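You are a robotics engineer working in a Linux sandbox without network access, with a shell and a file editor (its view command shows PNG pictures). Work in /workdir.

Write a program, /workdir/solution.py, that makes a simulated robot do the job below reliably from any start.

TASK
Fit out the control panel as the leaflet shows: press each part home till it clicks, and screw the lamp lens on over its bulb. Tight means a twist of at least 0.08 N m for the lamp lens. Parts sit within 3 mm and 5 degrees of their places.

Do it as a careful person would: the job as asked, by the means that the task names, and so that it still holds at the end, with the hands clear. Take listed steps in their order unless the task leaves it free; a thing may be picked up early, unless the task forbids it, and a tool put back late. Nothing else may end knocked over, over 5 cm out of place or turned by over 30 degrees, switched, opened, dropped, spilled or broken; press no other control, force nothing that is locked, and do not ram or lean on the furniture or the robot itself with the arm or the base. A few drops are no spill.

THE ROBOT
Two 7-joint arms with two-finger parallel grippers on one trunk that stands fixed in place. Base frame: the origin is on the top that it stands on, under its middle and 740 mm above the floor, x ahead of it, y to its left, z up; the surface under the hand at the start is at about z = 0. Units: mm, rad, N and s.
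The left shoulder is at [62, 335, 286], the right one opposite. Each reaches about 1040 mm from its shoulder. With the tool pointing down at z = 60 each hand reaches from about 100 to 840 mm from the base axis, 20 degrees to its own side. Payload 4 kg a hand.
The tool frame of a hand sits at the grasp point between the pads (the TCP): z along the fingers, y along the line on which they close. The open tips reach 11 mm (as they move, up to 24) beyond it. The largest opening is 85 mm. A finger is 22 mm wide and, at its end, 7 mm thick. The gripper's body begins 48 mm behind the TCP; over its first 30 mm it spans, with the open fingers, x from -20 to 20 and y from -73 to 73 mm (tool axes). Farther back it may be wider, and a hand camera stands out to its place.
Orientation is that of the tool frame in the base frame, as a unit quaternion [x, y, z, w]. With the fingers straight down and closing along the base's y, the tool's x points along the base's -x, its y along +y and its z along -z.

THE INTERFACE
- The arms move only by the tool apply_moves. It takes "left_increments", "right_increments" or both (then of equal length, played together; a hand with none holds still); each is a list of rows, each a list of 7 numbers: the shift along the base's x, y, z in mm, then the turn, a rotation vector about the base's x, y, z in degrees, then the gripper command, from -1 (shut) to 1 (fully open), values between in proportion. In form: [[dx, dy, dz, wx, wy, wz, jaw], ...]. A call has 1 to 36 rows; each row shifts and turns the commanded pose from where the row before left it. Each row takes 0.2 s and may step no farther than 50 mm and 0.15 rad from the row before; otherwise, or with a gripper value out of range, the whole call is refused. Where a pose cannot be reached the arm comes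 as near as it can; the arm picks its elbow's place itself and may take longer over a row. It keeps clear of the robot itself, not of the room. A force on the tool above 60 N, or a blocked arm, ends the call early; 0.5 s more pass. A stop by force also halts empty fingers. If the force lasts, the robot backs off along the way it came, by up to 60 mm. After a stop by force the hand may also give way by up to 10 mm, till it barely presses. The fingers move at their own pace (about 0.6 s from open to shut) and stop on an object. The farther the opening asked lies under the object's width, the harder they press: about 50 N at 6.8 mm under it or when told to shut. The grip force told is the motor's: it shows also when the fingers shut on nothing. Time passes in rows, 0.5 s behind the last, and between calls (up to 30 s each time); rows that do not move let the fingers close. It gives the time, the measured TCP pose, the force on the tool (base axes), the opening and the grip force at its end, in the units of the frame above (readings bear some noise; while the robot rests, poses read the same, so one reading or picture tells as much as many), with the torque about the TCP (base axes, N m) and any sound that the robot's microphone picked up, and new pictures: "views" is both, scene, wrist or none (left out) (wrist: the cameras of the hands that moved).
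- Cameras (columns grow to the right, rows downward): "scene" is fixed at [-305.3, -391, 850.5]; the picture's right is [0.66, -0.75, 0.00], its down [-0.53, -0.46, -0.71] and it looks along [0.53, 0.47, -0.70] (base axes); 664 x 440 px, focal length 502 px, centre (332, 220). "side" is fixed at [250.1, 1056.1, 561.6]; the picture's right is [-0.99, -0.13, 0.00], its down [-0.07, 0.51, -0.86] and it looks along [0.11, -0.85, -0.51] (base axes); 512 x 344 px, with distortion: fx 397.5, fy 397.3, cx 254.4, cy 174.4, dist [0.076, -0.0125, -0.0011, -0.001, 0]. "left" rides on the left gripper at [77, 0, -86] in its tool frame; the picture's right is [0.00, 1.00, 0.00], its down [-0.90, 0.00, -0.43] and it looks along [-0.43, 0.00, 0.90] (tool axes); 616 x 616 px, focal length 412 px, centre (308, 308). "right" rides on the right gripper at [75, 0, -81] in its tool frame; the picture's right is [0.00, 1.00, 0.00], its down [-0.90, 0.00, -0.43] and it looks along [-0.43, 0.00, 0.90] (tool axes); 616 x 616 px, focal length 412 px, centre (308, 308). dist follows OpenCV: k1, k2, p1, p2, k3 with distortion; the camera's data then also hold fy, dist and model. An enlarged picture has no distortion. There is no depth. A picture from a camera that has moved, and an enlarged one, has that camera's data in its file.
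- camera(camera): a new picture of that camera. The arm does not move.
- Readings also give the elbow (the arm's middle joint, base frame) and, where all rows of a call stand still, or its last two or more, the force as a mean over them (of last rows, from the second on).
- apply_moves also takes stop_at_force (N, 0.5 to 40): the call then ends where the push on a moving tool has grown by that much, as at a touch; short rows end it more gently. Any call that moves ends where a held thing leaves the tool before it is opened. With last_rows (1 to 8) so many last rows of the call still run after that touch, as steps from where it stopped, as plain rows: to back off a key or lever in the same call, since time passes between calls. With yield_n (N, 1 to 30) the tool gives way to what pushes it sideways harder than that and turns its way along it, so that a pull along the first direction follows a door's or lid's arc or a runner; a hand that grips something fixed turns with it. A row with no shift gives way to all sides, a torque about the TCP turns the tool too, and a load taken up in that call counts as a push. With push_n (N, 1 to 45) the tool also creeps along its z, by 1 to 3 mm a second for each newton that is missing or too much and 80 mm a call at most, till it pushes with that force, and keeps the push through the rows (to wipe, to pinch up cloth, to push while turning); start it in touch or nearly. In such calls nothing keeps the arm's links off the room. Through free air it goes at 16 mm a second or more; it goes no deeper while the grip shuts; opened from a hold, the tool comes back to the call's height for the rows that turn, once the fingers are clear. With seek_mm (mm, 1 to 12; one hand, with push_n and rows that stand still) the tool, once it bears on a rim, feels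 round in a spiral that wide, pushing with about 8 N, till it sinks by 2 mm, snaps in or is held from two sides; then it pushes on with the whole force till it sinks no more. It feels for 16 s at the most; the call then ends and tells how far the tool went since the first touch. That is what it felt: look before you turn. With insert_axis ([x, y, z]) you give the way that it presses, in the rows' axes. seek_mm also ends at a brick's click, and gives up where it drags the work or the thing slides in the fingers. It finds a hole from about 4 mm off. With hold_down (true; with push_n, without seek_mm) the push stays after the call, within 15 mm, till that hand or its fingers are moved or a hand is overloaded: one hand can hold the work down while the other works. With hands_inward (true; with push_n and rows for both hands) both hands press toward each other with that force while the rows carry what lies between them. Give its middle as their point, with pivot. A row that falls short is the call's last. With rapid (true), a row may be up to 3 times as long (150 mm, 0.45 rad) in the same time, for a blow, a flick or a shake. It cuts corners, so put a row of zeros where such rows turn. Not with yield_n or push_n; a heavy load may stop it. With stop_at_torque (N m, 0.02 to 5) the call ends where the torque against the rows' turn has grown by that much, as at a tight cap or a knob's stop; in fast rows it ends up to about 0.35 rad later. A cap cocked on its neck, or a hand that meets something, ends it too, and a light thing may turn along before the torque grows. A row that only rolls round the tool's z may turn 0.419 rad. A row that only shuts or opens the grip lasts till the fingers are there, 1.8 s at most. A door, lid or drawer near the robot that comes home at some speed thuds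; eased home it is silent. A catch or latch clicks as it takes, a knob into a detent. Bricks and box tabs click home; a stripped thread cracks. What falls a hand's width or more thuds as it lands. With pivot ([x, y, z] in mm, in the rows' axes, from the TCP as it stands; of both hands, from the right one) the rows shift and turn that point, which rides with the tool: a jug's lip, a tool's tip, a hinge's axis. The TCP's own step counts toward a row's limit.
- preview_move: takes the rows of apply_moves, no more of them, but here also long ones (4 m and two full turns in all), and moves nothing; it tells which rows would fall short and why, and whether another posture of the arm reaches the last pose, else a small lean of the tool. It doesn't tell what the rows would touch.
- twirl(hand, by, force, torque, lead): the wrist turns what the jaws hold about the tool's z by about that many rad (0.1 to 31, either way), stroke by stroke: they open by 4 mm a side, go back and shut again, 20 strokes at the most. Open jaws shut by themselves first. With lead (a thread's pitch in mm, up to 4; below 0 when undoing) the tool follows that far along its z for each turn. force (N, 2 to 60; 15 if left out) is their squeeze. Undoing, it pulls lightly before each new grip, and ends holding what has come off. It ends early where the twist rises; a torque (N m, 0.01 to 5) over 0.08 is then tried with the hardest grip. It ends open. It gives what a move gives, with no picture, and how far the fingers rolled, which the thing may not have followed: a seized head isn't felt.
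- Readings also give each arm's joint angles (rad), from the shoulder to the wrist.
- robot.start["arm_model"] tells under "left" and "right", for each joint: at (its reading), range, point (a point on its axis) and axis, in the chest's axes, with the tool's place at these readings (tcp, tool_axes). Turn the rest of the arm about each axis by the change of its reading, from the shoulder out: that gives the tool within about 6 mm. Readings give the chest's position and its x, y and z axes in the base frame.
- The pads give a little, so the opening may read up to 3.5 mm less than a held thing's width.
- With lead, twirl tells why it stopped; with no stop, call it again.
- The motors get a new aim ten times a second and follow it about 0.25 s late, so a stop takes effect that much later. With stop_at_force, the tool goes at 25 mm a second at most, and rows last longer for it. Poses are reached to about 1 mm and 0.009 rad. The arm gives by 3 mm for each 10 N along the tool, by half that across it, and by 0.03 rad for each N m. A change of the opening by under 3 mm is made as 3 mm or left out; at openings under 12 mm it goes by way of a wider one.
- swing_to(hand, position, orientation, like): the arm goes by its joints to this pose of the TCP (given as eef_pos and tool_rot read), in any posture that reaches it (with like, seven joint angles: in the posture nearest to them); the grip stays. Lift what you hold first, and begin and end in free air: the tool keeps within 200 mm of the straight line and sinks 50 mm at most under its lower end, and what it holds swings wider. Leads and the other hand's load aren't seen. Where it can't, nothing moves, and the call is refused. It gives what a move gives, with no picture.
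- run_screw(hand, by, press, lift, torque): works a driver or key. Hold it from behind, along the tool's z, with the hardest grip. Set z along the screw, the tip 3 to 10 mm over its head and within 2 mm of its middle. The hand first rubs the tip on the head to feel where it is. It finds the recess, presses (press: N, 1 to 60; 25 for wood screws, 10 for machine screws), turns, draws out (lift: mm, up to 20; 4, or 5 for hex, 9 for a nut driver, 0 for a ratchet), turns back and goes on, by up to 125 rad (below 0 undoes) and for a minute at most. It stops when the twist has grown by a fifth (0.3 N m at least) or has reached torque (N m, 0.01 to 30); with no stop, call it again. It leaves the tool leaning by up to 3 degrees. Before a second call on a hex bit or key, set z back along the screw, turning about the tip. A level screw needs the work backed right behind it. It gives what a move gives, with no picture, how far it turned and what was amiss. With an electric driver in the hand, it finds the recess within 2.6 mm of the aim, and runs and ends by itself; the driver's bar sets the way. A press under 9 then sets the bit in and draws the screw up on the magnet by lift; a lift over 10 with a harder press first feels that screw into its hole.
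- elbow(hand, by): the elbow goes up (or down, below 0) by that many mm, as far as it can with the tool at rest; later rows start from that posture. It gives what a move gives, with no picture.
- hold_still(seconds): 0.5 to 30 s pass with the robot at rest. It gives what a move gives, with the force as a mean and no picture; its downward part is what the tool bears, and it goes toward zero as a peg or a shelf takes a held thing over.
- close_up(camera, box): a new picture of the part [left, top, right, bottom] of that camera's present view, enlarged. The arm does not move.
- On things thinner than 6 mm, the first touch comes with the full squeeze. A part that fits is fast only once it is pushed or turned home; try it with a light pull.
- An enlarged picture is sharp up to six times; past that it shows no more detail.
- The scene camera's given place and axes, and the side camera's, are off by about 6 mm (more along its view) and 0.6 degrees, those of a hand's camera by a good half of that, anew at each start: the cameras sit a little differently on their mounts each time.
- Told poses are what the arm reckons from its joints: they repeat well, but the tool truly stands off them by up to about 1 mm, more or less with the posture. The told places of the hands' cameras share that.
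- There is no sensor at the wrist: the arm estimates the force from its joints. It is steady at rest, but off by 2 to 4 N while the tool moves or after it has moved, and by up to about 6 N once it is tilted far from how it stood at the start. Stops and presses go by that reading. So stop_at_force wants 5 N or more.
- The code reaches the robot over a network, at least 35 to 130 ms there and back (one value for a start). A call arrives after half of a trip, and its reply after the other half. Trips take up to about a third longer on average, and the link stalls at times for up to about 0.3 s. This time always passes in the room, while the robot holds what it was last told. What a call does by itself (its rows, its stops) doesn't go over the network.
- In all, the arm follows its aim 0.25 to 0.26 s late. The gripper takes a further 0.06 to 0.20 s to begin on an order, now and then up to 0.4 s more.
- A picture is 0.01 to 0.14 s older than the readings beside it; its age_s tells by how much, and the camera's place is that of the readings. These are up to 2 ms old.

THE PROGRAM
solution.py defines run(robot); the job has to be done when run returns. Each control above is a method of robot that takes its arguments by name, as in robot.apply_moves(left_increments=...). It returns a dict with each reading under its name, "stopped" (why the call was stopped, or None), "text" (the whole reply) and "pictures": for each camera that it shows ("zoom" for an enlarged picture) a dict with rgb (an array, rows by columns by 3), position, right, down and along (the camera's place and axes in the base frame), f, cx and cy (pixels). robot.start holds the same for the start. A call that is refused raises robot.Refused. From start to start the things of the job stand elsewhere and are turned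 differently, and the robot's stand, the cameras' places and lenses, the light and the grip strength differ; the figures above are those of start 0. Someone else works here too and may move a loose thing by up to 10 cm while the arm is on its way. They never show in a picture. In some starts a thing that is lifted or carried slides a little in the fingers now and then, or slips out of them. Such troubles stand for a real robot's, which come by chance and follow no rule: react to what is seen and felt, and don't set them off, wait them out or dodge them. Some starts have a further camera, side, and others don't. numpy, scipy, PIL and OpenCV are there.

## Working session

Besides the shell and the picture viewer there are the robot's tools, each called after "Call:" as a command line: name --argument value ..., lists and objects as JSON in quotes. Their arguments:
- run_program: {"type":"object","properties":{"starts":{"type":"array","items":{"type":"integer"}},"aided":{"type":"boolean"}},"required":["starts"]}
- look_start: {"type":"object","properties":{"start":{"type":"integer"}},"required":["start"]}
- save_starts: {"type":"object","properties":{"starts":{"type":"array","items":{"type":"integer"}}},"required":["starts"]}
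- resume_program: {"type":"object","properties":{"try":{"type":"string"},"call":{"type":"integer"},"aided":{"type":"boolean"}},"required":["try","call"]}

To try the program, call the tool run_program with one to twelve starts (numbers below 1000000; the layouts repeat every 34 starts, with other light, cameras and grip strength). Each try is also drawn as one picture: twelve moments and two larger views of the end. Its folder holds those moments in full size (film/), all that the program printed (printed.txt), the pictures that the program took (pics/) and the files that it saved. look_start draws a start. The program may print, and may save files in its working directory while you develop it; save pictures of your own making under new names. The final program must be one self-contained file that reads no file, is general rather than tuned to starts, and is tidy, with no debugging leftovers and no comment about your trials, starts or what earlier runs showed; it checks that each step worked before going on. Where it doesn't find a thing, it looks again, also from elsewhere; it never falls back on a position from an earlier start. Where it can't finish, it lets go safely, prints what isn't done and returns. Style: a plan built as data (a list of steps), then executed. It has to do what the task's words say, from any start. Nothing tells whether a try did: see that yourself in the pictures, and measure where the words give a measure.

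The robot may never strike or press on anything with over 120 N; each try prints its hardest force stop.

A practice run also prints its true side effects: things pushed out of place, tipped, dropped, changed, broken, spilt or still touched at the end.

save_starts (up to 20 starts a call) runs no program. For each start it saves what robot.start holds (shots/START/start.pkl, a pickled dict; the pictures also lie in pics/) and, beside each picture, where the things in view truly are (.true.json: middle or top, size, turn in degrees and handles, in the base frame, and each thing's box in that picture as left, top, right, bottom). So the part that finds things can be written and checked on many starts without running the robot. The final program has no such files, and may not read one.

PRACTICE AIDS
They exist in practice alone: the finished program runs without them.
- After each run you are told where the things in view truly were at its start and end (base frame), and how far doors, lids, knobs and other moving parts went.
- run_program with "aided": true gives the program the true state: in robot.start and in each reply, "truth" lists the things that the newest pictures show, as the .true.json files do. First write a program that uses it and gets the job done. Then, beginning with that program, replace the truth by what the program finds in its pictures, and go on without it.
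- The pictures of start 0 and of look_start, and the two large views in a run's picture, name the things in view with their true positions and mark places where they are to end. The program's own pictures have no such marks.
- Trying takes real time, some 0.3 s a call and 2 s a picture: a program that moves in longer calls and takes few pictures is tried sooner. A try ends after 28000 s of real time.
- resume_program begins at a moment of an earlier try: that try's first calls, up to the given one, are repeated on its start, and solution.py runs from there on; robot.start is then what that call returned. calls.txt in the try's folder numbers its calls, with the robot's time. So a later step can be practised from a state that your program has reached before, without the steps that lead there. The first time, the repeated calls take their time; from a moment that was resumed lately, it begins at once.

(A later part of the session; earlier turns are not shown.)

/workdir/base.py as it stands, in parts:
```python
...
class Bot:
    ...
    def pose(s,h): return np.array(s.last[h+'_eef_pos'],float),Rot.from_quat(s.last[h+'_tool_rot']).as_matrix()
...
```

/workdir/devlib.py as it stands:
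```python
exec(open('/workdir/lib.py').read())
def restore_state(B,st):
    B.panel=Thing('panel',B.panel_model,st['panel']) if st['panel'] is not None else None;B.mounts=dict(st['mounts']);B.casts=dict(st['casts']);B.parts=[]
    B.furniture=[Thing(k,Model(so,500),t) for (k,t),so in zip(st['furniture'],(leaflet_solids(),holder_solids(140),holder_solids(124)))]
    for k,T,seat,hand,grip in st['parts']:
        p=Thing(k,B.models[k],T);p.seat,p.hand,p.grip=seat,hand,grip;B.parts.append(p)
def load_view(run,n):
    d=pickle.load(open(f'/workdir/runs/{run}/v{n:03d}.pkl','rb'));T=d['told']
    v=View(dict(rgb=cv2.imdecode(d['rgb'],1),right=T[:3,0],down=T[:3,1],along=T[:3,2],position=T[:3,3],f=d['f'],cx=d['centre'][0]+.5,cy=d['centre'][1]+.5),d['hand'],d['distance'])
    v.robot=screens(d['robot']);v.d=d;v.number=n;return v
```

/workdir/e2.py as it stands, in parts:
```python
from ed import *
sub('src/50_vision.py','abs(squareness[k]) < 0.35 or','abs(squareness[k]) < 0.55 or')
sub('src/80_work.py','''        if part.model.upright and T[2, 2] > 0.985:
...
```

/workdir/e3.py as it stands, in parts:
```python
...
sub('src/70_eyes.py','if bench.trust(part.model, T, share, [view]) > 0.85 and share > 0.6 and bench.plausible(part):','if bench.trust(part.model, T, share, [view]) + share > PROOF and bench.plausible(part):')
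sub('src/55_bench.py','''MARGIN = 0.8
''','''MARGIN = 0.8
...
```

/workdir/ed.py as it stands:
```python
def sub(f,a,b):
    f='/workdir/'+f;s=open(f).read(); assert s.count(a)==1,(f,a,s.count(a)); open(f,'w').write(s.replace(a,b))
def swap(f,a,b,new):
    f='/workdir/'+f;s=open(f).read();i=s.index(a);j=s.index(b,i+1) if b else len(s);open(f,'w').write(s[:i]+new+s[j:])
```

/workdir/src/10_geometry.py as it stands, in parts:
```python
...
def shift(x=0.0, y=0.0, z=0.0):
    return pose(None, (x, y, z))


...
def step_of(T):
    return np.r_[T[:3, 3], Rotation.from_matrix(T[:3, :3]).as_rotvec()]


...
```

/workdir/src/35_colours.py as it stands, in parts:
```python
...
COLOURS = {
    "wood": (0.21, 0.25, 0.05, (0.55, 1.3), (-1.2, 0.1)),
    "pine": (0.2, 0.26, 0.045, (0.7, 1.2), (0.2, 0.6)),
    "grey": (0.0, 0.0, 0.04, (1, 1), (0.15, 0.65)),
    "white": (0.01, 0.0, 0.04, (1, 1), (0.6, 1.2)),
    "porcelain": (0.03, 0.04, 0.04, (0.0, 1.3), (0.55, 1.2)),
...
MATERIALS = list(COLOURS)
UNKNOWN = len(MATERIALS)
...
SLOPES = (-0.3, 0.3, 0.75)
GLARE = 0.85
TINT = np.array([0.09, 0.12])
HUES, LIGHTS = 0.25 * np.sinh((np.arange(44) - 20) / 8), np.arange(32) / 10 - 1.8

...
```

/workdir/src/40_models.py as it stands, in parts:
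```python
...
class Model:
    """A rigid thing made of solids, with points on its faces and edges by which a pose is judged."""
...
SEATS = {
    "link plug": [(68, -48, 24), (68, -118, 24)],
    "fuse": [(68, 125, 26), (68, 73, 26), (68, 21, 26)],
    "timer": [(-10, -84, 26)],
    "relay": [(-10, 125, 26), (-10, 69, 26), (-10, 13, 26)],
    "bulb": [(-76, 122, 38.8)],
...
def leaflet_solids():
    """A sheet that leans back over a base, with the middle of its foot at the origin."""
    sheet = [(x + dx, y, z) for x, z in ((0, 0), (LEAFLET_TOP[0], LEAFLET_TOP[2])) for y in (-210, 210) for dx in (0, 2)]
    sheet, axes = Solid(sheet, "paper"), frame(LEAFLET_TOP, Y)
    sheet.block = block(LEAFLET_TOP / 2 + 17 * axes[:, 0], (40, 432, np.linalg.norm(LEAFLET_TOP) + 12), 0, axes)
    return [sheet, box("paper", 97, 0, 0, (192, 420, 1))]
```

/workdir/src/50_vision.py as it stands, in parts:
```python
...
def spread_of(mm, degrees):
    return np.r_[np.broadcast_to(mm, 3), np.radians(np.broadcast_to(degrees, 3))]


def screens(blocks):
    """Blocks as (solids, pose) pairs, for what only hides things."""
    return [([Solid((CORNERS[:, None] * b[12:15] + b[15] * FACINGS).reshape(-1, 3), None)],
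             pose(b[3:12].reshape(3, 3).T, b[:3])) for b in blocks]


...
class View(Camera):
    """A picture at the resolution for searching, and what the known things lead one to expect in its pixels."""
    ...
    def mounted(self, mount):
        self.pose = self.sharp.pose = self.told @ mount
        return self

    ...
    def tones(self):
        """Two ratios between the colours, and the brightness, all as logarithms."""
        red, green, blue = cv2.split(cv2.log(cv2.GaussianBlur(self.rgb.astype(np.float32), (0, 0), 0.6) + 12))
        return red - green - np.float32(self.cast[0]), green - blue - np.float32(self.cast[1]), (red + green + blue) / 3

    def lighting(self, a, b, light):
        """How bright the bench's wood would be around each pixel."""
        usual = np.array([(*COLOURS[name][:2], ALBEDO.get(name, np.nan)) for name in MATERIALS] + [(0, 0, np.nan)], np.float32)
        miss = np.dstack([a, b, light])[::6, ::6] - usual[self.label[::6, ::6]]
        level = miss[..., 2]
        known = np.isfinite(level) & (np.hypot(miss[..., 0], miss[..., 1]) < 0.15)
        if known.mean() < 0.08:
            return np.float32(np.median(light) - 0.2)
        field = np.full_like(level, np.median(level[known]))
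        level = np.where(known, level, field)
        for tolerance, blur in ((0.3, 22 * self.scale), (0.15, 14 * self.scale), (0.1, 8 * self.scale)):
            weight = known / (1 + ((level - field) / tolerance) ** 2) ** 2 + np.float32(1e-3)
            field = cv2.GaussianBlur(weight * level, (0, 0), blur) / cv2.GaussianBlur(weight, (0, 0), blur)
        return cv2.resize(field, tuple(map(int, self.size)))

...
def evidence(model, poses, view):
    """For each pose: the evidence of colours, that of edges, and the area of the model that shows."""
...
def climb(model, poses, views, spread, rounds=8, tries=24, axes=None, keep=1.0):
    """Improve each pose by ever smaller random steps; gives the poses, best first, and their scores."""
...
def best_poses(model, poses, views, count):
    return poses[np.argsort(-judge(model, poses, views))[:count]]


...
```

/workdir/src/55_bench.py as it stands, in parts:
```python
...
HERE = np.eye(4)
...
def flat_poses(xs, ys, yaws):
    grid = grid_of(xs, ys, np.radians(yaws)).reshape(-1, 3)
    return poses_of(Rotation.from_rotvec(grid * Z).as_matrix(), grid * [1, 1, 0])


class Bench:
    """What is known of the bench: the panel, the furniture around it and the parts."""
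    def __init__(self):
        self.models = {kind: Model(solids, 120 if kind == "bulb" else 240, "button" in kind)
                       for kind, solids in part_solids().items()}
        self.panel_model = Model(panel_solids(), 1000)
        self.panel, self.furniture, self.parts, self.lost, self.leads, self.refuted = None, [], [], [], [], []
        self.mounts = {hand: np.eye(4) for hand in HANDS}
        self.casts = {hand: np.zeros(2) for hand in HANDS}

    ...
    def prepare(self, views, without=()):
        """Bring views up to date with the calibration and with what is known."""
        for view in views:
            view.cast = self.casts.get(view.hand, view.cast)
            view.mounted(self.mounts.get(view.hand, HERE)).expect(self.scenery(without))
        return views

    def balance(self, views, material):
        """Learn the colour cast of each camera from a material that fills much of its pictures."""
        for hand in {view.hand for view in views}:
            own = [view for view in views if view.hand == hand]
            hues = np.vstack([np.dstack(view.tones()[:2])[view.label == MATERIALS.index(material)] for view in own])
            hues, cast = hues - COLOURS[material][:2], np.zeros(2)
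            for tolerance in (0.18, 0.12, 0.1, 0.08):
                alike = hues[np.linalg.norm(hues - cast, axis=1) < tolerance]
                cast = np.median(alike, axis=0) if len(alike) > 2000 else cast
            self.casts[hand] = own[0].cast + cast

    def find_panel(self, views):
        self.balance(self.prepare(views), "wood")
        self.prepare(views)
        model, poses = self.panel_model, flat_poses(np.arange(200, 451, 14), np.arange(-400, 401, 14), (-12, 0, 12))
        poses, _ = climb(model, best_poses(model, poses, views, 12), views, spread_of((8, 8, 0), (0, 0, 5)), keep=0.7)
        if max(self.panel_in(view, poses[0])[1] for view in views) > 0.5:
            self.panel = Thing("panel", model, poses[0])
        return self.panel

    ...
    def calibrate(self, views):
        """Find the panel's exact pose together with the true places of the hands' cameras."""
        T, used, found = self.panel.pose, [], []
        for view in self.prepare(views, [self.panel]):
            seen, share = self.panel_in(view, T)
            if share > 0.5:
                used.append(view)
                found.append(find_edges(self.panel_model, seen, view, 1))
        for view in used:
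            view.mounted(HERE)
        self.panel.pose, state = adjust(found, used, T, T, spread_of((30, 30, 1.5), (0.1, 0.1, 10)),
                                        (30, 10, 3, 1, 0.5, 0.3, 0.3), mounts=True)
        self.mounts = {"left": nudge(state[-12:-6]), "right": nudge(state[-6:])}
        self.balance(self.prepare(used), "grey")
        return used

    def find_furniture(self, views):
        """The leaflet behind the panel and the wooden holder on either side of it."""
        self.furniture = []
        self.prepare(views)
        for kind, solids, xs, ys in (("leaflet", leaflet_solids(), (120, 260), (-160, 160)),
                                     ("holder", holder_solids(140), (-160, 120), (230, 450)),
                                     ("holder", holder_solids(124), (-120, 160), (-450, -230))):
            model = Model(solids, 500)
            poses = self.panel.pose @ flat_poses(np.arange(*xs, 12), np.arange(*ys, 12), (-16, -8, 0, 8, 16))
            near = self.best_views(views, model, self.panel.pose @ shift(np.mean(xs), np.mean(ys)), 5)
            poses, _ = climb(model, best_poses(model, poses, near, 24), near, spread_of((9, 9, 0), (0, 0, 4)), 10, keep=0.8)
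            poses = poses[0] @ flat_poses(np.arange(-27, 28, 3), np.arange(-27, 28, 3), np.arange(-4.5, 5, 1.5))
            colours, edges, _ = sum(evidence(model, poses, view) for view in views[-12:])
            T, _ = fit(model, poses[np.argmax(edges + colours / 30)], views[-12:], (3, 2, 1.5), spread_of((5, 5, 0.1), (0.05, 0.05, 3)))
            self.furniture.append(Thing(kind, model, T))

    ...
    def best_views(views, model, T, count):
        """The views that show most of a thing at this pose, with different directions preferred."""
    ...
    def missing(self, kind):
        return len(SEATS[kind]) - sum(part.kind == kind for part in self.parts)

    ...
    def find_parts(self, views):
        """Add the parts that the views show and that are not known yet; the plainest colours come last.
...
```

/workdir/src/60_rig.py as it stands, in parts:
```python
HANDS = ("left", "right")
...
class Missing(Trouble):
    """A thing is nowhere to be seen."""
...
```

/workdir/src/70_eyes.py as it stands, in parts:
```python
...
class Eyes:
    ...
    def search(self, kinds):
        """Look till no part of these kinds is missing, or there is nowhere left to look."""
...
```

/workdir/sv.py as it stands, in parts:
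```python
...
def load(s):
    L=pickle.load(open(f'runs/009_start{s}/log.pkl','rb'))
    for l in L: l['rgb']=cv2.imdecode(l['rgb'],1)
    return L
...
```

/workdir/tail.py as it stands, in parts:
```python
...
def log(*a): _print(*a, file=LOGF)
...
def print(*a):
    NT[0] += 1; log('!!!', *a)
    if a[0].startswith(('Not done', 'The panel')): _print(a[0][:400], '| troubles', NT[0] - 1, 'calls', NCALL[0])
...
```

```bash
cd /workdir && cp -r src src_027 && cat > /tmp/e.py <<'E'
from ed import *
swap('55_bench.py','    def balance(self','    def find_panel(self','''    def balance(self, views, material):
        """Learn the colour cast of each camera from a material that fills much of its pictures."""
        for hand in {view.hand for view in views}:
            own = [view for view in views if view.hand == hand]
            hues = np.vstack([np.dstack(view.tones()[:2])[view.label == MATERIALS.index(material)] + view.cast for view in own])
            hues, cast = hues - COLOURS[material][:2], USUAL_CAST
            for tolerance in (0.11, 0.1, 0.08, 0.08, 0.08):
                alike = hues[np.linalg.norm(hues - cast, axis=1) < tolerance]
                cast = np.median(alike, axis=0) if len(alike) > 2000 else cast
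            self.casts[hand] = cast

''')
sub('55_bench.py','self.casts = {hand: np.zeros(2) for hand in HANDS}','self.casts = {hand: USUAL_CAST for hand in HANDS}')
sub('35_colours.py','GLARE = 0.85\n','GLARE = 0.85\nUSUAL_CAST = np.array([-0.01, 0.045])\n')
E
cat ed.py; PYTHONPATH=. python3 /tmp/e.py; cat lib.py | head -30; cat tail.py
```

```text
def sub(f,a,b):
    f='/workdir/'+f;s=open(f).read(); assert s.count(a)==1,(f,a,s.count(a)); open(f,'w').write(s.replace(a,b))
def swap(f,a,b,new):
    f='/workdir/'+f;s=open(f).read();i=s.index(a);j=s.index(b,i+1) if b else len(s);open(f,'w').write(s[:i]+new+s[j:])
import glob,pickle,time,sys
for _f in sorted(glob.glob('/workdir/src/*.py')): exec(compile(open(_f).read(),_f,'exec'))
np.set_printoptions(legacy="1.25",precision=2,suppress=True,linewidth=200)
def overlay(view,items,scale=1,crop=None,size=None):
    im=cv2.resize(view.sharp.rgb,None,fx=scale,fy=scale,interpolation=cv2.INTER_CUBIC)
    for model,T in items:
        p,_=outline(model,T,view);uv=(view.sharp.project(apply(T,p))[0]+.5)*scale-.5
        for q in uv: cv2.circle(im,(int(q[0]*8),int(q[1]*8)),6,(255,0,255),-1,cv2.LINE_AA,3)
    if crop is not None:
        uv,d=view.sharp.project(np.array(crop[0]));r=crop[1]*view.sharp.f/d*scale;c=(uv+.5)*scale
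        im=cv2.resize(cv2.getRectSubPix(im,(int(2*r),int(2*r)),tuple(map(float,c))),(size,size),interpolation=cv2.INTER_AREA)
    elif size: im=cv2.resize(im,(size,size),interpolation=cv2.INTER_AREA)
    return im
def sheet(ims,cols,name='a'):
    ims=list(ims)
    while len(ims)%cols: ims.append(0*ims[0])
    cv2.imwrite(f'/workdir/pics/{name}.png',np.vstack([np.hstack(ims[k:k+cols]) for k in range(0,len(ims),cols)])[...,::-1])


# ---- dev tail ----
import pickle, time, traceback, os, functools
np.set_printoptions(legacy="1.25", precision=2, suppress=True, linewidth=220)
LOGF = open('log.txt', 'w', buffering=1)
_print = print
def log(*a): _print(*a, file=LOGF)
NT = [0]
def print(*a):
    NT[0] += 1; log('!!!', *a)
    if a[0].startswith(('Not done', 'The panel')): _print(a[0][:400], '| troubles', NT[0] - 1, 'calls', NCALL[0])
_call = Rig.call
NCALL = [0]; TRUTH = {}; NV = [0]; WORK = []
NAME={'porcelain fuse':'fuse','link plug':'link plug','blue relay':'relay','brake timer':'timer','pilot bulb':'bulb','lamp lens':'lens','green button head':'green button','black button head':'black button','red button head':'red button'}
def call(self, control, **k):
    try: r = _call(self, control, **k)
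    except Trouble as e:
        log('  REFUSED', control, k.get('hand'), np.array(k.get('like', 0)), str(e)[-80:]); raise
    NCALL[0] += 1
    if NCALL[0] > 1400: raise SystemExit('call cap')
    if control != 'hold_still' or r.get('heard'):
        h = k.get('hand') or ('left' if 'left_increments' in k else 'right')
        rows = np.array(k.get(h + '_increments', np.zeros((0, 7))))
        extra = {a: b for a, b in k.items() if 'increments' not in a and a not in ('hand', 'like', 'position', 'orientation', 'insert_axis')}
        want = ''
        if len(rows): want = f'd{rows[:, :3].sum(0).round(1)} n{len(rows)} jaw{(rows[-1, 6] + 1) * 42.6:.0f}'
        log(f"  [{NCALL[0]} {r['clock']:.0f}s] {control[:5]} {h} {want} {extra or ''} -> {self.tool(h)[:3, 3].round(1)} F{self.force(h).round(0)} w{self.width(h):.1f}/{r[h + '_finger_force']:.0f} {(r['stopped'] or '')[:110].replace('the force on the tool changed by as much as was asked', 'TOUCH')} {[(a, r[a]) for a in r if a not in self.robot.start and a != 'truth' and 'allow a turn' not in a and 'mean force' not in a and 'stopped' not in a] or ''}")
    if any('out of reach' in a for a in r): log('   JOINTS', self.joints('left'), self.joints('right'))
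    checkpoint(self)
    return r
def checkpoint(rig):
    if WORK: pickle.dump((state_of(WORK[0].bench), rig.jaw, rig.exits, rig.barred, {k: v for k, v in rig.reading.items() if k not in ('pictures', 'truth', 'text')}), open(f'ck/{NCALL[0]}.pkl', 'wb'))
Rig.call = call
_look = Eyes.look
def look(self, hand, spot=None, radius=0.0):
    cu = self.rig.robot.close_up
    class Spy:
        def __getattr__(s, n): return getattr(rob, n)
        def close_up(s, **k): r = cu(**k); TRUTH['now'] = r.get('truth') or []; return r
    rob = self.rig.robot; self.rig.robot = Spy()
    try: v = _look(self, hand, spot, radius)
    finally: self.rig.robot = rob
    NCALL[0] += 1; NV[0] += 1; v.number = NV[0]; v.truth = TRUTH['now']
    c = v.sharp
    pickle.dump(dict(rgb=cv2.imencode('.png', c.rgb)[1], told=v.told, f=c.f, centre=c.centre, hand=hand, distance=v.f / v.scale, robot=self.rig.own_blocks(), tools={h: self.rig.tool(h) for h in HANDS}, state=state_of(self.bench), spot=spot, truth=v.truth, call=NCALL[0]), open(f'v{NV[0]:03d}.pkl', 'wb'))
    log(f'  view {NV[0]} {hand} {None if spot is None else spot.round()}')
    return v
Eyes.look = look
def truth_of(part):
    c = apply(part.pose, (part.model.low + part.model.high) / 2)
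    o = [t for t in TRUTH.get('now', []) if NAME.get(t['name']) == part.kind]
    if not o: return ''
    t = min(o, key=lambda t: np.linalg.norm(c - t['centre']))
    return f"TRUTH off {(c - t['centre']).round(1)} tilt {angle_between(part.pose[:3, 2], Z):.0f}/{t['tilt']}"
def state_of(b):
    return dict(panel=b.panel and b.panel.pose, mounts=b.mounts, casts=b.casts, furniture=[(f.kind, f.pose) for f in b.furniture], parts=[(p.kind, p.pose, p.seat, p.hand, p.grip) for p in b.parts], leads=b.leads)
def overlay(view, items):
    im = view.sharp.rgb.copy()
    for model, T in items:
        p, _ = outline(model, T, view); uv = view.sharp.project(apply(T, p))[0]
        for q in uv: cv2.circle(im, (int(q[0] * 8), int(q[1] * 8)), 7, (255, 0, 255), -1, cv2.LINE_AA, 3)
    return im
LAST = {}
_trust = Bench.trust
def trust(model, T, share, views):
    t = _trust(model, T, share, views); LAST.update(trust=t, share=share, T=T, views=views, model=model); LAST.setdefault('all', []).append((t, share, model, T)); return t
Bench.trust = staticmethod(trust)
def wrap(name, cls=None):
    cls = cls or Work; f = getattr(cls, name)
    @functools.wraps(f)
    def g(self, part, *a, **k):
        old = part.pose; LAST.pop('trust', None); r = 'RAISED'
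        if name in ('pick_up', 'pass_over', 'put_down', 'tamp', 'drag', 'make_room'): log(f' > {name} {part.kind} {part.middle.round()} {part.hand}')
        try: r = f(self, part, *a, **k); return r
        finally:
            if name in ('inspect', 'inspect_held', 'sits') and 'trust' in LAST:
                vs = LAST['views']; T = LAST['T']
                log(f"  {name} {part.kind} v{[v.number for v in vs]} trust {LAST['trust']:.2f} share {LAST['share']:.2f} moved {(apply(T, part.model.middle) - apply(old, part.model.middle)).round(1)} turned {turn_between(old, tidied(part.kind, T, old)):.1f} {truth_of(part)} {'' if r is None else r if isinstance(r, str) else round(r, 1)}")
                for v in vs: cv2.imwrite(f'o{v.number:03d}.jpg', overlay(v, [(part.model, T)])[..., ::-1])
            if name == 'grasp': log(f"  grasp {part.kind} {a[0]} w{a[1]['width']:.0f} merit {a[1]['merit']:.2f} fits {a[1]['fits']} slant {slant_of(self.rig.tool(a[0])):.0f} {r}")
            if name == 'aim' and not isinstance(r, str): log(f"  aim {part.kind} shift {(r[:3, 3] - a[0][:3, 3]).round(1)} tool {(r @ part.grip['pose'])[:3, 3].round(1)} slant {slant_of(part.grip['pose']):.0f}")
    setattr(cls, name, g)
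for _n in ('inspect', 'inspect_held', 'sits', 'pick_up', 'pass_over', 'put_down', 'tamp', 'grasp', 'aim', 'drag', 'make_room'): wrap(_n)
_fp = Bench.find_parts
def find_parts(self, views):
    old = list(self.parts); LAST['all'] = []; t0 = time.process_time(); r = _fp(self, views)
    tr = lambda p: max([e[0] for e in LAST['all'] if e[2] is p.model and np.linalg.norm(e[3][:3, 3] - p.pose[:3, 3]) < 0.1] or [0])
    log(f'  find_parts v{views[0].number}-{views[-1].number} {time.process_time() - t0:.0f}s', '; '.join(f'{p.kind} {p.middle.round()} {tr(p):.2f}' for p in self.parts if p not in old), 'MISSING', [k for k in SEATS if self.missing(k)], 'FAINT', [(p.kind, *p.middle.round()) for p in r if self.missing(p.kind)][:8])
    return r
_cf = Eyes.confirm
def confirm(self, finds):
    old = list(self.bench.parts); LAST['all'] = []; _cf(self, finds)
    if LAST['all']: log('  confirm', [(round(e[0], 2), round(e[1], 2)) for e in LAST['all']], [(p.kind, *p.middle.round()) for p in self.bench.parts if p not in old])
Eyes.confirm = confirm
Bench.find_parts = find_parts
_lose = Bench.lose
def lose(self, part): log('  LOSE', part.kind, part.middle.round()); _lose(self, part)
Bench.lose = lose
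_carry = carry_out
def carry_out(work, step):
    log(f'===== {step.name} cpu {time.process_time():.0f} call {NCALL[0]}')
    try: return _carry(work, step)
    except Exception: log(traceback.format_exc()); raise
os.makedirs('ck', exist_ok=True)
RESUME = None
_init = Work.__init__
def init(w, robot):
    if RESUME:
        src, call = RESUME; now = robot.start; robot.start = pickle.load(open(f'/workdir/runs/{src}/start.pkl', 'rb'))
    pickle.dump(dict(robot.start), open('start.pkl', 'wb'))
    _init(w, robot); b = w.bench; WORK.append(w)
    if RESUME:
        c = call
        while not os.path.exists(f'/workdir/runs/{src}/ck/{c}.pkl'): c -= 1
        st, w.rig.jaw, w.rig.exits, w.rig.barred, *_ = pickle.load(open(f'/workdir/runs/{src}/ck/{c}.pkl', 'rb')); w.rig.reading = now; NCALL[0] = call
        b.panel = Thing('panel', b.panel_model, st['panel']); b.mounts = st['mounts']; b.casts = st['casts']; b.leads = st['leads']
        b.furniture = [Thing(k, Model(so, 500), t) for (k, t), so in zip(st['furniture'], (leaflet_solids(), holder_solids(140), holder_solids(124)))]
        for k, T, seat, hand, grip in st['parts']:
            p = Thing(k, b.models[k], T); p.seat, p.hand, p.grip = seat, hand, grip; b.parts.append(p)
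            if hand: w.rig.loads[hand] = p
Work.__init__ = init
_plan = plan
def plan():
    steps = _plan()
    if RESUME:
        b = WORK[0].bench; done = {(p.kind, p.seat) for p in b.parts}
        steps = [s for s in steps[1:] if s.arguments[:2] not in done]
    return stepsTraceback (most recent call last):
  File "/tmp/e.py", line 2, in <module>
    swap('55_bench.py','    def balance(self','    def find_panel(self','''    def balance(self, views, material):
    ~~~~^^^^^^^^^^^^^^^^^^^^^^^^^^^^^^^^^^^^^^^^^^^^^^^^^^^^^^^^^^^^^^^^^^^^^^^^^^^^^^^^^^^^^^^^^^^^^^^^^^^^^^^^^^
            """Learn the colour cast of each camera from a material that fills much of its pictures."""
            ^^^^^^^^^^^^^^^^^^^^^^^^^^^^^^^^^^^^^^^^^^^^^^^^^^^^^^^^^^^^^^^^^^^^^^^^^^^^^^^^^^^^^^^^^^^
    ...<8 lines>...
    
    
    ''')
    ^^^^
  File "/workdir/ed.py", line 4, in swap
    f='/workdir/'+f;s=open(f).read();i=s.index(a);j=s.index(b,i+1) if b else len(s);open(f,'w').write(s[:i]+new+s[j:])
                      ~~~~^^^
FileNotFoundError: [Errno 2] No such file or directory: '/workdir/55_bench.py'
```

```bash
cd /workdir && sed -i "s#f='/workdir/'+f;#f='/workdir/'+('src/' if f[0].isdigit() else '')+f;#" ed.py && PYTHONPATH=. python3 /tmp/e.py && cat > t_survey.py <<'E'
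exec(open('/workdir/devlib.py').read())
import re
SH=[]
_fit=fit
def fit(model,*a,**k):
    r=_fit(model,*a,**k); SH.append(r[1]); return r
for run in sys.argv[1:]:
    txt=open(f'/workdir/runs/{run}/log.txt').read()
    n=int(re.search(r'find_parts v1-(\d+)',txt).group(1))
    views=[load_view(run,k) for k in range(1,n+1)]
    first=[v for v in views if v.d['state']['panel'] is None]
    cal=[v for v in views if np.allclose(v.d['state']['mounts']['right'],HERE)]
    B=Bench(); B.find_panel(first); s0=np.array(SH); SH.clear(); c0=np.r_[B.casts['left'],B.casts['right']]
    B.calibrate(cal); s1=np.array(SH); SH.clear()
    try: B.find_furniture(views)
    except Trouble as e: print(e)
    s2=np.array(SH); SH.clear()
    print(run,c0,np.r_[B.casts['left'],B.casts['right']],'first',s0,'cal',''.join(v.hand[0] for v in cal),s1,'furn',s2,[t.pose[:2,3].round() for t in B.furniture],flush=True)
E
(python3 t_survey.py 027_start121 025_start105 023_start9 026_start112 027_start116 027_start117 027_start118 027_start119 027_start120 > /tmp/o1 2>&1 &  python3 t_survey.py 021_start18 021_start20 021_start23 021_start24 022_start25 022_start27 022_start28 022_start29 022_start30 > /tmp/o2 2>&1; wait; cat /tmp/o1 /tmp/o2)
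```

```text
027_start121 [0.12 0.11 0.03 0.07] [0.11 0.12 0.02 0.08] first [0.81 0.81 0.78 0.8 ] cal lrlrlllrrr [0.81 0.81 0.78 0.8  0.82 0.83 0.86 0.87 0.83 0.85] furn [0.73 0.94 0.87] [array([484.,  66.]), array([285., 339.]), array([ 329., -280.])]
025_start105 [-0.03  0.02 -0.03 -0.05] [-0.04  0.02 -0.04 -0.05] first [0.77 0.82] cal lrlllrrr [0.77 0.82 0.78 0.82 0.82 0.87 0.84 0.85] furn [0.69 0.86 0.89] [array([ 482., -102.]), array([285., 290.]), array([ 329., -330.])]
023_start9 [0.02 0.03 0.07 0.06] [0.02 0.03 0.06 0.08] first [0.81 0.79] cal lrlllrrr [0.81 0.79 0.79 0.85 0.84 0.85 0.82 0.83] furn [0.75 0.9  0.83] [array([505., 135.]), array([284., 389.]), array([ 329., -230.])]
026_start112 [-0.07  0.02 -0.02  0.03] [-0.07  0.02 -0.02  0.04] first [0.78 0.76] cal lrlllrrr [0.78 0.76 0.75 0.83 0.82 0.77 0.78 0.78] furn [0.7  0.91 0.91] [array([476., -36.]), array([286., 390.]), array([ 380., -266.])]
027_start116 [-0.03  0.04  0.03  0.1 ] [-0.04  0.06  0.03  0.1 ] first [0.8  0.84] cal lrlllrrr [0.81 0.84 0.86 0.83 0.87 0.85 0.83 0.86] furn [0.73 0.95 0.87] [array([486., -80.]), array([288., 160.]), array([ 330., -430.])]
027_start117 [-0.03  0.01 -0.04  0.  ] [-0.04  0.01 -0.05  0.01] first [0.75 0.8 ] cal lrlllrrr [0.76 0.8  0.76 0.83 0.84 0.83 0.82 0.83] furn [0.81 0.92 0.83] [array([503., -34.]), array([286., 390.]), array([ 329., -230.])]
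027_start118 [ 0.    0.04 -0.03  0.02] [-0.01  0.04 -0.04  0.03] first [0.82 0.7 ] cal lrlllrrr [0.82 0.7  0.82 0.84 0.84 0.86 0.82 0.84] furn [0.77 0.91 0.75] [array([464.,  76.]), array([285., 389.]), array([ 367., -201.])]
027_start119 [-0.03  0.03 -0.04  0.02] [-0.04  0.03 -0.04  0.03] first [0.8 0.8] cal lrlllrrr [0.8  0.8  0.8  0.82 0.81 0.85 0.83 0.84] furn [0.76 0.93 0.9 ] [array([494., -90.]), array([221., 294.]), array([ 329., -330.])]
027_start120 [-0.02  0.04  0.04  0.06] [-0.03  0.06  0.03  0.08] first [0.86] cal lrlllrrr [0.86 0.83 0.83 0.86 0.87 0.85 0.84] furn [0.75 0.91 0.88] [array([459., 284.]), array([236., 541.]), array([264., -79.])]
021_start18 [-0.03  0.03 -0.01  0.04] [-0.03  0.04 -0.02  0.05] first [0.86] cal lrlllrrr [0.86 0.84 0.84 0.87 0.81 0.75 0.79] furn [0.8  0.92 0.89] [array([459., 284.]), array([236., 539.]), array([264., -80.])]
021_start20 [ 0.    0.07 -0.    0.05] [-0.01  0.06 -0.01  0.05] first [0.78 0.82] cal lrlllrrr [0.78 0.82 0.72 0.81 0.8  0.82 0.82 0.82] furn [0.75 0.86 0.82] [array([488., -41.]), array([285., 290.]), array([ 330., -330.])]
021_start23 [0.03 0.07 0.   0.03] [ 0.02  0.06 -0.01  0.03] first [0.81 0.84] cal lrlllrrr [0.81 0.84 0.83 0.84 0.85 0.88 0.84 0.83] furn [0.87 0.93 0.83] [array([500.,  54.]), array([312., 302.]), array([ 324., -337.])]
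021_start24 [ 0.04  0.03 -0.02  0.05] [ 0.03  0.05 -0.02  0.05] first [0.86] cal lrlllrrr [0.86 0.82 0.85 0.84 0.88 0.86 0.86] furn [0.65 0.94 0.85] [array([ 508., -182.]), array([288.,  69.]), array([ 330., -531.])]
022_start25 [-0.05  0.03  0.03  0.05] [-0.06  0.02  0.02  0.06] first [0.8  0.83] cal lrlllrrr [0.8  0.83 0.81 0.83 0.81 0.88 0.86 0.86] furn [0.78 0.93 0.92] [array([523., -20.]), array([199., 266.]), array([ 329., -330.])]
022_start27 [-0.03  0.02 -0.02  0.  ] [-0.04  0.03 -0.03  0.01] first [0.84 0.82] cal lrlllrrr [0.84 0.82 0.82 0.84 0.85 0.83 0.84 0.85] furn [0.84 0.91 0.86] [array([511.,  71.]), array([280., 309.]), array([ 330., -330.])]
022_start28 [ 0.02  0.04 -0.04  0.01] [ 0.01  0.05 -0.05  0.02] first [0.81 0.8 ] cal lrlllrrr [0.82 0.8  0.81 0.84 0.84 0.84 0.84 0.83] furn [0.76 0.9  0.83] [array([499., 135.]), array([285., 390.]), array([ 328., -230.])]
022_start29 [-0.03  0.04 -0.    0.05] [-0.04  0.04 -0.    0.06] first [0.81 0.76] cal lrlllrrr [0.81 0.76 0.82 0.85 0.84 0.82 0.82 0.8 ] furn [0.78 0.95 0.86] [array([504., 138.]), array([285., 390.]), array([ 330., -230.])]
022_start30 [-0.02  0.01 -0.03  0.03] [-0.03  0.01 -0.04  0.04] first [0.8  0.78] cal lrlllrrr [0.78 0.77 0.77 0.78 0.77 0.73 0.79 0.8 ] furn [0.78 0.88 0.83] [array([490., 208.]), array([268., 528.]), array([ 330., -130.])]
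```

```bash
cd /workdir && cat > /tmp/a.py <<'E'
exec(open('/workdir/devlib.py').read())
import os
def rough(views,off):
    hues=np.vstack([np.dstack(v.tones()[:2])[(v.label!=UNKNOWN)&(v.rgb.max(2)<250)&(v.rgb.min(2)>30)]+v.cast for v in views])
    bins=np.arange(-0.305,0.6,0.01)
    d=cv2.GaussianBlur(np.histogram2d(*hues.T,bins)[0],(0,0),2.5)
    both=d[:-off[0],:-off[1]]*d[off[0]:,off[1]:]
    i,j=np.unravel_index(both.argmax(),both.shape)
    return np.array([i+off[0]-21,j+off[1]-25])/100-0.3
B=Bench();E={}
for r in sorted(glob.glob('/workdir/runs/02[12567]_start*')):
    run=r[14:]; c=80
    while not os.path.exists(f'{r}/ck/{c}.pkl'): c-=1
    st=pickle.load(open(f'{r}/ck/{c}.pkl','rb'))[0]
    for n in (1,2):
        v=load_view(run,n); B.prepare([v]); true=st['casts'][v.hand] if (run,v.hand)!=('027_start121','left') else np.array([.11,.12])
        rgb=v.rgb
        for g in ((0,0),(.2,.15),(-.2,-.15),(.12,-.12),(-.12,.12)):
            v.rgb=np.clip(rgb*np.exp([g[0],0,-g[1]]),0,255).astype(np.uint8)
            for off in ((21,25),(20,23),(19,22)):
                E.setdefault((off,g),[]).append(rough([v],off)-true-np.array(g)*.91)
for k,e in sorted(E.items()): e=np.array(e);print(k,e.mean(0),e.std(0),np.abs(e).max(0))
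E
python3 /tmp/a.py
```

```text
((19, 22), (-0.2, -0.15)) [ 0.   -0.01] [0.01 0.01] [0.02 0.03]
((19, 22), (-0.12, 0.12)) [ 0.01 -0.01] [0.01 0.01] [0.02 0.03]
((19, 22), (0, 0)) [ 0.01 -0.01] [0.01 0.01] [0.03 0.03]
((19, 22), (0.12, -0.12)) [ 0.01 -0.01] [0.01 0.01] [0.02 0.03]
((19, 22), (0.2, 0.15)) [ 0.01 -0.01] [0.01 0.01] [0.03 0.03]
((20, 23), (-0.2, -0.15)) [ 0.01 -0.  ] [0.01 0.01] [0.03 0.03]
((20, 23), (-0.12, 0.12)) [ 0.   -0.01] [0.01 0.01] [0.03 0.02]
((20, 23), (0, 0)) [ 0.01 -0.01] [0.01 0.01] [0.03 0.03]
((20, 23), (0.12, -0.12)) [ 0.01 -0.  ] [0.01 0.01] [0.03 0.03]
((20, 23), (0.2, 0.15)) [ 0.01 -0.01] [0.01 0.01] [0.03 0.02]
((21, 25), (-0.2, -0.15)) [0.01 0.  ] [0.01 0.01] [0.02 0.03]
((21, 25), (-0.12, 0.12)) [0.01 0.  ] [0.   0.01] [0.02 0.02]
((21, 25), (0, 0)) [ 0.01 -0.  ] [0.   0.01] [0.03 0.01]
((21, 25), (0.12, -0.12)) [0.01 0.  ] [0.   0.01] [0.02 0.02]
((21, 25), (0.2, 0.15)) [ 0.01 -0.  ] [0.   0.01] [0.02 0.01]
```

```bash
cd /workdir && cat > /tmp/e.py <<'E'
from ed import *
swap('55_bench.py','    def balance(self','    def find_panel(self','''    def guess_casts(self, views):
        """Take for each camera the colour cast at which its pictures hold both much wood and much grey."""
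        a, b = np.round(100 * np.array(COLOURS["wood"][:2])).astype(int)
        for hand in {view.hand for view in self.prepare(views)}:
            hues = np.vstack([view.hues(view.label != UNKNOWN) for view in views if view.hand == hand])
            counts = cv2.GaussianBlur(np.histogram2d(*hues.T, np.arange(-0.305, 0.6, 0.01))[0], (0, 0), 2.5)
            both = counts[:-a, :-b] * counts[a:, b:]
            self.casts[hand] = np.array(np.unravel_index(both.argmax(), both.shape)) / 100 - 0.3

    def refine_casts(self, views):
        """Measure the colour cast of each camera on the panel's grey."""
        for hand in {view.hand for view in self.prepare(views)}:
            hues = np.vstack([view.hues(view.label == MATERIALS.index("grey")) for view in views if view.hand == hand])
            for tolerance in (0.12, 0.1, 0.08):
                alike = hues[np.linalg.norm(hues - self.casts[hand], axis=1) < tolerance]
                if len(alike) > 2000:
                    self.casts[hand] = np.median(alike, axis=0)

''')
sub('55_bench.py','self.casts = {hand: USUAL_CAST for hand in HANDS}','self.casts = {hand: np.zeros(2) for hand in HANDS}')
sub('35_colours.py','USUAL_CAST = np.array([-0.01, 0.045])\n','')
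sub('55_bench.py','''        self.balance(self.prepare(views), "wood")
''','''        self.guess_casts(views)
''')
sub('55_bench.py','''        self.balance(self.prepare(used), "grey")
        return used
''','''        self.refine_casts(used)
''')
sub('55_bench.py','''        for view in used:
            view.mounted(HERE)
''','''        if any(sum(view.hand == hand for view in used) < 2 for hand in HANDS):
            raise Missing("the cameras don't show the panel well enough")
        for view in used:
            view.mounted(HERE)
''')
sub('55_bench.py','''            T, _ = fit(model, poses[np.argmax(edges + colours / 30)], views[-12:], (3, 2, 1.5), spread_of((5, 5, 0.1), (0.05, 0.05, 3)))
''','''            T, share = fit(model, poses[np.argmax(edges + colours / 30)], views[-12:], (3, 2, 1.5), spread_of((5, 5, 0.1), (0.05, 0.05, 3)))
            if kind == "leaflet" and share < 0.4:
                raise Missing("the leaflet can't be made out")
''')
sub('50_vision.py','''    def lighting(self''','''    def hues(self, mask):
        """The colour ratios of the well exposed pixels in a mask, as the camera gives them."""
        return np.dstack(self.tones()[:2])[mask & (self.rgb.min(2) > 30) & (self.rgb.max(2) < 250)] + self.cast

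    def lighting(self''')
E
PYTHONPATH=. python3 /tmp/e.py; cat > t_parts.py <<'E'
exec(open('/workdir/devlib.py').read())
import re,os
run=sys.argv[1]; g=np.array(eval(sys.argv[2])); gain=float(sys.argv[3]) if len(sys.argv)>3 else 1
if os.environ.get('HL'):
    def tones(self):
        rgb=cv2.GaussianBlur(self.rgb.astype(np.float32), (0, 0), 0.6)
        logs=cv2.log(rgb+12)-np.float32([self.cast[0],0,-self.cast[1]])
        red,green,blue=cv2.split(np.where(rgb>248,logs.max(2,keepdims=True),logs))
        return red-green,green-blue,(red+green+blue)/3
    View.tones=tones
txt=open(f'/workdir/runs/{run}/log.txt').read()
n=int(re.search(r'find_parts v1-(\d+)',txt).group(1))
def lv(run,n):
    d=pickle.load(open(f'/workdir/runs/{run}/v{n:03d}.pkl','rb'));T=d['told']
    rgb=cv2.imdecode(d['rgb'],1); rgb=np.where(rgb>253,255,np.clip(gain*rgb*np.exp([g[0],0,-g[1]]),0,255)).astype(np.uint8)
    v=View(dict(rgb=rgb,right=T[:3,0],down=T[:3,1],along=T[:3,2],position=T[:3,3],f=d['f'],cx=d['centre'][0]+.5,cy=d['centre'][1]+.5),d['hand'],d['distance'])
    v.robot=screens(d['robot']);v.d=d;v.number=n;return v
views=[lv(run,k) for k in range(1,n+1)]
first=[v for v in views if v.d['state']['panel'] is None][:2]
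cal=[v for v in views if np.allclose(v.d['state']['mounts']['right'],HERE)]
B=Bench(); B.find_panel(first);B.calibrate(cal);B.find_furniture(views)
ALL=[];_t=Bench.trust
def trust(m,T,s,v): t=_t(m,T,s,v);ALL.append((t,s,m,T));return t
Bench.trust=staticmethod(trust)
faint=B.find_parts(views)
NAME={'porcelain fuse':'fuse','link plug':'link plug','blue relay':'relay','brake timer':'timer','pilot bulb':'bulb','lamp lens':'lens','green button head':'green button','black button head':'black button','red button head':'red button'}
TR=[t for v in views for t in v.d['truth']]
off=lambda p:min([np.linalg.norm(p.middle-t['centre']) for t in TR if NAME.get(t['name'])==p.kind] or [999])
tr = lambda p: max([e[0] for e in ALL if e[2] is p.model and np.linalg.norm(e[3][:3, 3] - p.pose[:3, 3]) < 0.1] or [0])
print(run,g,gain,os.environ.get('HL'),np.r_[B.casts['left'],B.casts['right']],' '.join(f"{p.kind[:3]} {tr(p):.2f}{'' if off(p)<9 else '(BAD)'}" for p in sorted(B.parts,key=lambda p:p.kind)),'MISSING',[k for k in SEATS if B.missing(k)])
E
python3 t_parts.py 027_start121 0,0 & HL=1 python3 t_parts.py 027_start121 0,0; wait;  python3 t_parts.py 027_start122 .15,.1 & HL=1 python3 t_parts.py 027_start122 .15,.1; wait; python3 t_parts.py 027_start122 " -.15,-.18" & HL=1 python3 t_parts.py 027_start122 " -.15,-.18"; wait
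```

```text
027_start121 [0 0] 1 None [0.11 0.12 0.02 0.08] bla 0.99 bul 1.13 fus 1.24 fus 1.14 fus 1.10 gre 1.43 len 1.40 lin 1.35 lin 1.32 red 1.51 rel 1.16 rel 1.15 rel 1.14 tim 1.04 MISSING []
027_start121 [0 0] 1 1 [0.11 0.12 0.02 0.08] bla 0.98 bul 1.17 fus 1.24 fus 1.14 fus 1.08 gre 1.43 len 1.40 lin 1.35 lin 1.32 red 1.51 rel 1.16 rel 1.15 rel 1.14 tim 1.04 MISSING []
027_start122 [0.15 0.1 ] 1 1 [0.15 0.15 0.08 0.1 ] bla 1.14 bul 1.25 fus 1.16 fus 1.15 fus 1.10 gre 1.39 len 1.31 lin 1.30 lin 1.29 red 1.56 rel 1.21 rel 1.17 rel 1.04 tim 0.80 MISSING []
027_start122 [0.15 0.1 ] 1 None [0.15 0.15 0.08 0.1 ] bla 1.15 bul 1.24 fus 1.11 fus 0.80 gre 1.38 len 1.30 lin 1.30 lin 1.30 red 1.56 rel 1.21 rel 1.17 rel 1.04 MISSING ['fuse', 'timer']
027_start122 [-0.15 -0.18] 1 None [-0.13 -0.11 -0.2  -0.16] bla 1.01 bul 1.05 fus 1.25 fus 1.18 fus 1.13 gre 1.37 len 1.39 lin 1.30 lin 1.26 red 1.53 rel 1.14 rel 1.06 rel 0.87 tim 0.73 MISSING []Traceback (most recent call last):
  File "/workdir/t_parts.py", line 21, in <module>
    B=Bench(); B.find_panel(first);B.calibrate(cal);B.find_furniture(views)
                                                    ~~~~~~~~~~~~~~~~^^^^^^^
  File "/workdir/src/55_bench.py", line 172, in find_furniture
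    raise Missing("the leaflet can't be made out")
Missing: the leaflet can't be made out
```

```bash
cd /workdir && grep -h "find_parts v1-" runs/02[567]_start*/log.txt | grep -o "timer [^;]*" | awk '{print $NF=="[]"?$0:$0}' | sed 's/.*\] \([01]\.[0-9]*\).*/\1/' | tr '\n' ' '; echo; grep -n "def leaflet_solids" -A14 src/40_models.py; sed 's/^B=Bench.*/B=Bench(); B.find_panel(first);B.calibrate(cal)/; /^ALL=/,$d' t_parts.py > /tmp/b.py; cat >> /tmp/b.py <<'E'
self=B
self.prepare(views)
kind, solids, xs, ys=("leaflet", leaflet_solids(), (120, 260), (-160, 160))
model = Model(solids, 500)
c=100
while not os.path.exists(f'/workdir/runs/{run}/ck/{c}.pkl'): c-=1
T0=pickle.load(open(f'/workdir/runs/{run}/ck/{c}.pkl','rb'))[0]['furniture'][0][1]
print(step_of(T0))
for rep in range(4):
    poses = self.panel.pose @ flat_poses(np.arange(*xs, 12), np.arange(*ys, 12), (-16, -8, 0, 8, 16))
    near = self.best_views(views, model, self.panel.pose @ shift(np.mean(xs), np.mean(ys)), 5)
    poses, sc = climb(model, best_poses(model, poses, near, 24), near, spread_of((9, 9, 0), (0, 0, 4)), 10, keep=0.8)
    print([v.number for v in near],step_of(poses[0]),sum(evidence(model,np.array([poses[0],T0]),v) for v in near).T.ravel())
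    poses = poses[0] @ flat_poses(np.arange(-27, 28, 3), np.arange(-27, 28, 3), np.arange(-4.5, 5, 1.5))
    colours, edges, _ = sum(evidence(model, poses, view) for view in views[-12:])
    T, share = fit(model, poses[np.argmax(edges + colours / 30)], views[-12:], (3, 2, 1.5), spread_of((5, 5, 0.1), (0.05, 0.05, 3)))
    print('  ',step_of(T),share,sum(evidence(model,np.array([T,T0]),v) for v in views[-12:]).T.ravel())
E
HL=1 python3 /tmp/b.py 027_start122 " -.15,-.18" > /tmp/o1 & python3 /tmp/b.py 027_start122 "0,0"; wait; cat /tmp/o1
```

```text
1.10 1.07 0.98 1.06 1.02 0.91 0.91 0.89 0.84 0.94 0.85 0.97 0.85 1.04 0.94 0.78 0.94 1.06 1.02 1.10 0.93 0.98 
202:def leaflet_solids():
203-    """A sheet that leans back over a base, with the middle of its foot at the origin."""
204-    sheet = [(x + dx, y, z) for x, z in ((0, 0), (LEAFLET_TOP[0], LEAFLET_TOP[2])) for y in (-210, 210) for dx in (0, 2)]
205-    sheet, axes = Solid(sheet, "paper"), frame(LEAFLET_TOP, Y)
206-    sheet.block = block(LEAFLET_TOP / 2 + 17 * axes[:, 0], (40, 432, np.linalg.norm(LEAFLET_TOP) + 12), 0, axes)
207-    return [sheet, box("paper", 97, 0, 0, (192, 420, 1))]
[489.23 -39.8    0.05   0.    -0.     0.04]
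[9, 14, 13, 18] [489.32 -40.39   0.     0.    -0.     0.05] [202897.53   2199.76 196378.2  199511.58   2172.09 196001.31]
   [489.15 -39.82   0.04   0.    -0.     0.04] 0.5638663 [228663.6    3167.86 227077.16 228954.25   3173.16 227139.83]
[9, 14, 13, 18] [489.53 -40.57   0.01   0.    -0.     0.05] [202070.6    2220.52 196048.8  199511.58   2172.09 196001.31]
   [489.2  -39.82   0.05   0.    -0.     0.04] 0.5670844 [228894.61   3189.62 227113.23 228954.25   3173.16 227139.83]
[9, 14, 13, 18] [489.58 -39.81   0.01   0.    -0.     0.05] [204079.31   1972.72 196053.4  199511.58   2172.09 196001.31]
   [489.21 -39.81   0.05   0.    -0.     0.04] 0.5690413 [228745.73   3214.02 227108.23 228954.25   3173.16 227139.83]
[9, 14, 13, 18] [489.66 -40.04   0.01   0.    -0.     0.05] [204370.38   2015.69 196087.   199511.58   2172.09 196001.31]
   [489.23 -39.81   0.05   0.    -0.     0.04] 0.5697131 [229022.38   3185.55 227122.78 228954.25   3173.16 227139.83]
[489.23 -39.8    0.05   0.    -0.     0.04]
[9, 14, 13, 18] [506.05 -61.21   0.01   0.    -0.     0.19] [184706.84  -1832.9  184037.16 181623.44   2176.93 195996.53]
   [496.7  -41.61   0.02   0.    -0.     0.11] 0.36140385 [185745.72   -533.16 222151.33 208597.3    3159.19 227134.38]
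[9, 14, 13, 18] [490.8  -41.7   -0.     0.    -0.     0.05] [185799.38    925.74 195812.08 181623.44   2176.93 195996.53]
   [487.57 -41.48   0.     0.    -0.     0.06] 0.7051384 [191357.69   4406.4  229165.36 208597.3    3159.19 227134.38]
[9, 14, 13, 18] [490.63 -41.76  -0.     0.    -0.     0.05] [185319.03    986.86 195722.11 181623.44   2176.93 195996.53]
   [487.57 -41.54   0.     0.    -0.     0.06] 0.704452 [190779.17   4299.38 229160.53 208597.3    3159.19 227134.38]
[9, 14, 13, 18] [493.9  -42.81  -0.     0.    -0.     0.09] [183549.56   -866.91 194865.47 181623.44   2176.93 195996.53]
   [487.49 -41.01   0.01   0.    -0.     0.06] 0.6731632 [193440.25   4692.53 229151.64 208597.3    3159.19 227134.38]
```

```bash
cd /workdir && cat > /tmp/e.py <<'E'
from ed import *
swap('55_bench.py','            poses = poses[0] @ flat_poses(np.arange(-27','            if kind == "leaflet" and share','''            T = poses[0]
            for step in (4, 3, 1.2):
                poses = T @ flat_poses(step * np.arange(-8, 9), step * np.arange(-8, 9), step * np.arange(-2, 2.1, 0.4))
                colours, edges, _ = sum(evidence(model, poses, view) for view in views[-12:])
                T = poses[np.argmax(edges + colours / 30)]
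            T, share = fit(model, T, views[-12:], (3, 2, 1.5), spread_of((5, 5, 0.1), (0.05, 0.05, 3)))
''')
swap('50_vision.py','    def tones(self','    def hues(','''    def tones(self):
        """Two ratios between the colours, and the brightness, all as logarithms. A clipped colour counts as the brightest."""
        rgb = cv2.GaussianBlur(self.rgb.astype(np.float32), (0, 0), 0.6)
        levels = cv2.log(rgb + 12) - np.float32([self.cast[0], 0, -self.cast[1]])
        red, green, blue = cv2.split(np.where(rgb > 248, levels.max(2, keepdims=True), levels))
        return red - green, green - blue, (red + green + blue) / 3

''')
E
PYTHONPATH=. python3 /tmp/e.py; time (python3 t_survey.py 027_start121 027_start122 027_start123 025_start102 025_start103 025_start104 025_start106 025_start107 025_start108 021_start24 > /tmp/o1 2>&1 &  python3 t_survey.py 026_start109 026_start110 026_start111 026_start113 026_start114 026_start115 026_start137 025_start33 022_start31 022_start32 > /tmp/o2 2>&1; wait; cat /tmp/o1 /tmp/o2 | sed 's/first.*furn/furn/')
```

```text
027_start121 [0.12 0.12 0.03 0.07] [0.11 0.12 0.02 0.08] furn [0.73 0.94 0.87] [array([484.,  66.]), array([285., 339.]), array([ 329., -280.])]
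027_start122 [ 0.02  0.05 -0.05  0.  ] [ 0.01  0.05 -0.06  0.01] furn [0.67 0.87 0.84] [array([488., -41.]), array([285., 290.]), array([ 330., -330.])]
027_start123 [ 0.01  0.06 -0.02  0.05] [-0.    0.06 -0.03  0.06] furn [0.77 0.91 0.88] [array([503.,  41.]), array([254., 428.]), array([ 329., -229.])]
025_start102 [ 0.    0.07 -0.06  0.01] [-0.01  0.07 -0.07  0.02] furn [0.7  0.93 0.89] [array([484., 143.]), array([286., 490.]), array([ 330., -130.])]
025_start103 [-0.01  0.06  0.02  0.07] [-0.02  0.07  0.01  0.07] furn [0.63 0.93 0.83] [array([ 475., -177.]), array([284., 190.]), array([ 329., -430.])]
025_start104 [0.01 0.05 0.01 0.05] [-0.01  0.05  0.    0.06] furn [0.75 0.82 0.87] [array([508., -35.]), array([285., 289.]), array([ 331., -331.])]
025_start106 [-0.04  0.02  0.03  0.05] [-0.05  0.03  0.02  0.05] furn [0.74 0.95 0.89] [array([ 490., -136.]), array([285., 240.]), array([ 330., -380.])]
025_start107 [ 0.01  0.05 -0.01  0.07] [-0.    0.05 -0.02  0.06] furn [0.84 0.95 0.91] [array([ 502., -252.]), array([286.,  89.]), array([ 330., -531.])]
025_start108 [0.04 0.07 0.02 0.1 ] [ 0.01  0.07 -0.    0.1 ] furn [0.79 0.82 0.83] [array([ 439., -114.]), array([236., 240.]), array([ 280., -380.])]
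021_start24 [ 0.04  0.05 -0.01  0.05] [ 0.03  0.05 -0.02  0.05] furn [0.82 0.94 0.85] [array([ 506., -181.]), array([288.,  69.]), array([ 330., -531.])]
026_start109 [ 0.02  0.04 -0.01  0.04] [ 0.01  0.04 -0.02  0.04] furn [0.73 0.93 0.91] [array([ 512., -144.]), array([285., 190.]), array([ 330., -430.])]
026_start110 [0.01 0.05 0.03 0.08] [-0.    0.05  0.02  0.08] furn [0.76 0.85 0.9 ] [array([517., 127.]), array([323., 494.]), array([ 330., -129.])]
026_start111 [-0.02  0.04 -0.06  0.  ] [-0.02  0.04 -0.07  0.01] furn [0.77 0.9  0.84] [array([506., 137.]), array([285., 390.]), array([ 331., -230.])]
026_start113 [-0.03  0.04 -0.01  0.06] [-0.04  0.05 -0.03  0.06] furn [0.75 0.87 0.89] [array([444.,   1.]), array([234., 340.]), array([ 280., -280.])]
026_start114 [0.01 0.02 0.   0.04] [-0.    0.03 -0.01  0.05] furn [0.74 0.9  0.94] [array([525.,  -4.]), array([285., 290.]), array([ 330., -330.])]
026_start115 [-0.02  0.05  0.    0.04] [-0.04  0.04 -0.01  0.04] furn [0.68 0.84 0.79] [array([462.,   7.]), array([286., 340.]), array([ 332., -280.])]
026_start137 [-0.02  0.04 -0.01  0.05] [-0.03  0.05 -0.01  0.05] furn [0.64 0.93 0.8 ] [array([ 476., -178.]), array([286., 189.]), array([ 330., -430.])]
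025_start33 [-0.02  0.04  0.01  0.05] [-0.03  0.04  0.    0.06] furn [0.63 0.94 0.88] [array([499.,  40.]), array([285., 389.]), array([ 329., -230.])]
022_start31 [0.01 0.04 0.01 0.05] [0.01 0.05 0.01 0.06] furn [0.68 0.96 0.84] [array([507., -14.]), array([285., 390.]), array([ 337., -234.])]
022_start32 [-0.02  0.04  0.04  0.06] [-0.04  0.03  0.02  0.05] furn [0.79 0.94 0.93] [array([ 470., -200.]), array([284.,  90.]), array([ 329., -530.])]
real	5m36.295s
user	10m51.777s
sys	0m2.770s
```

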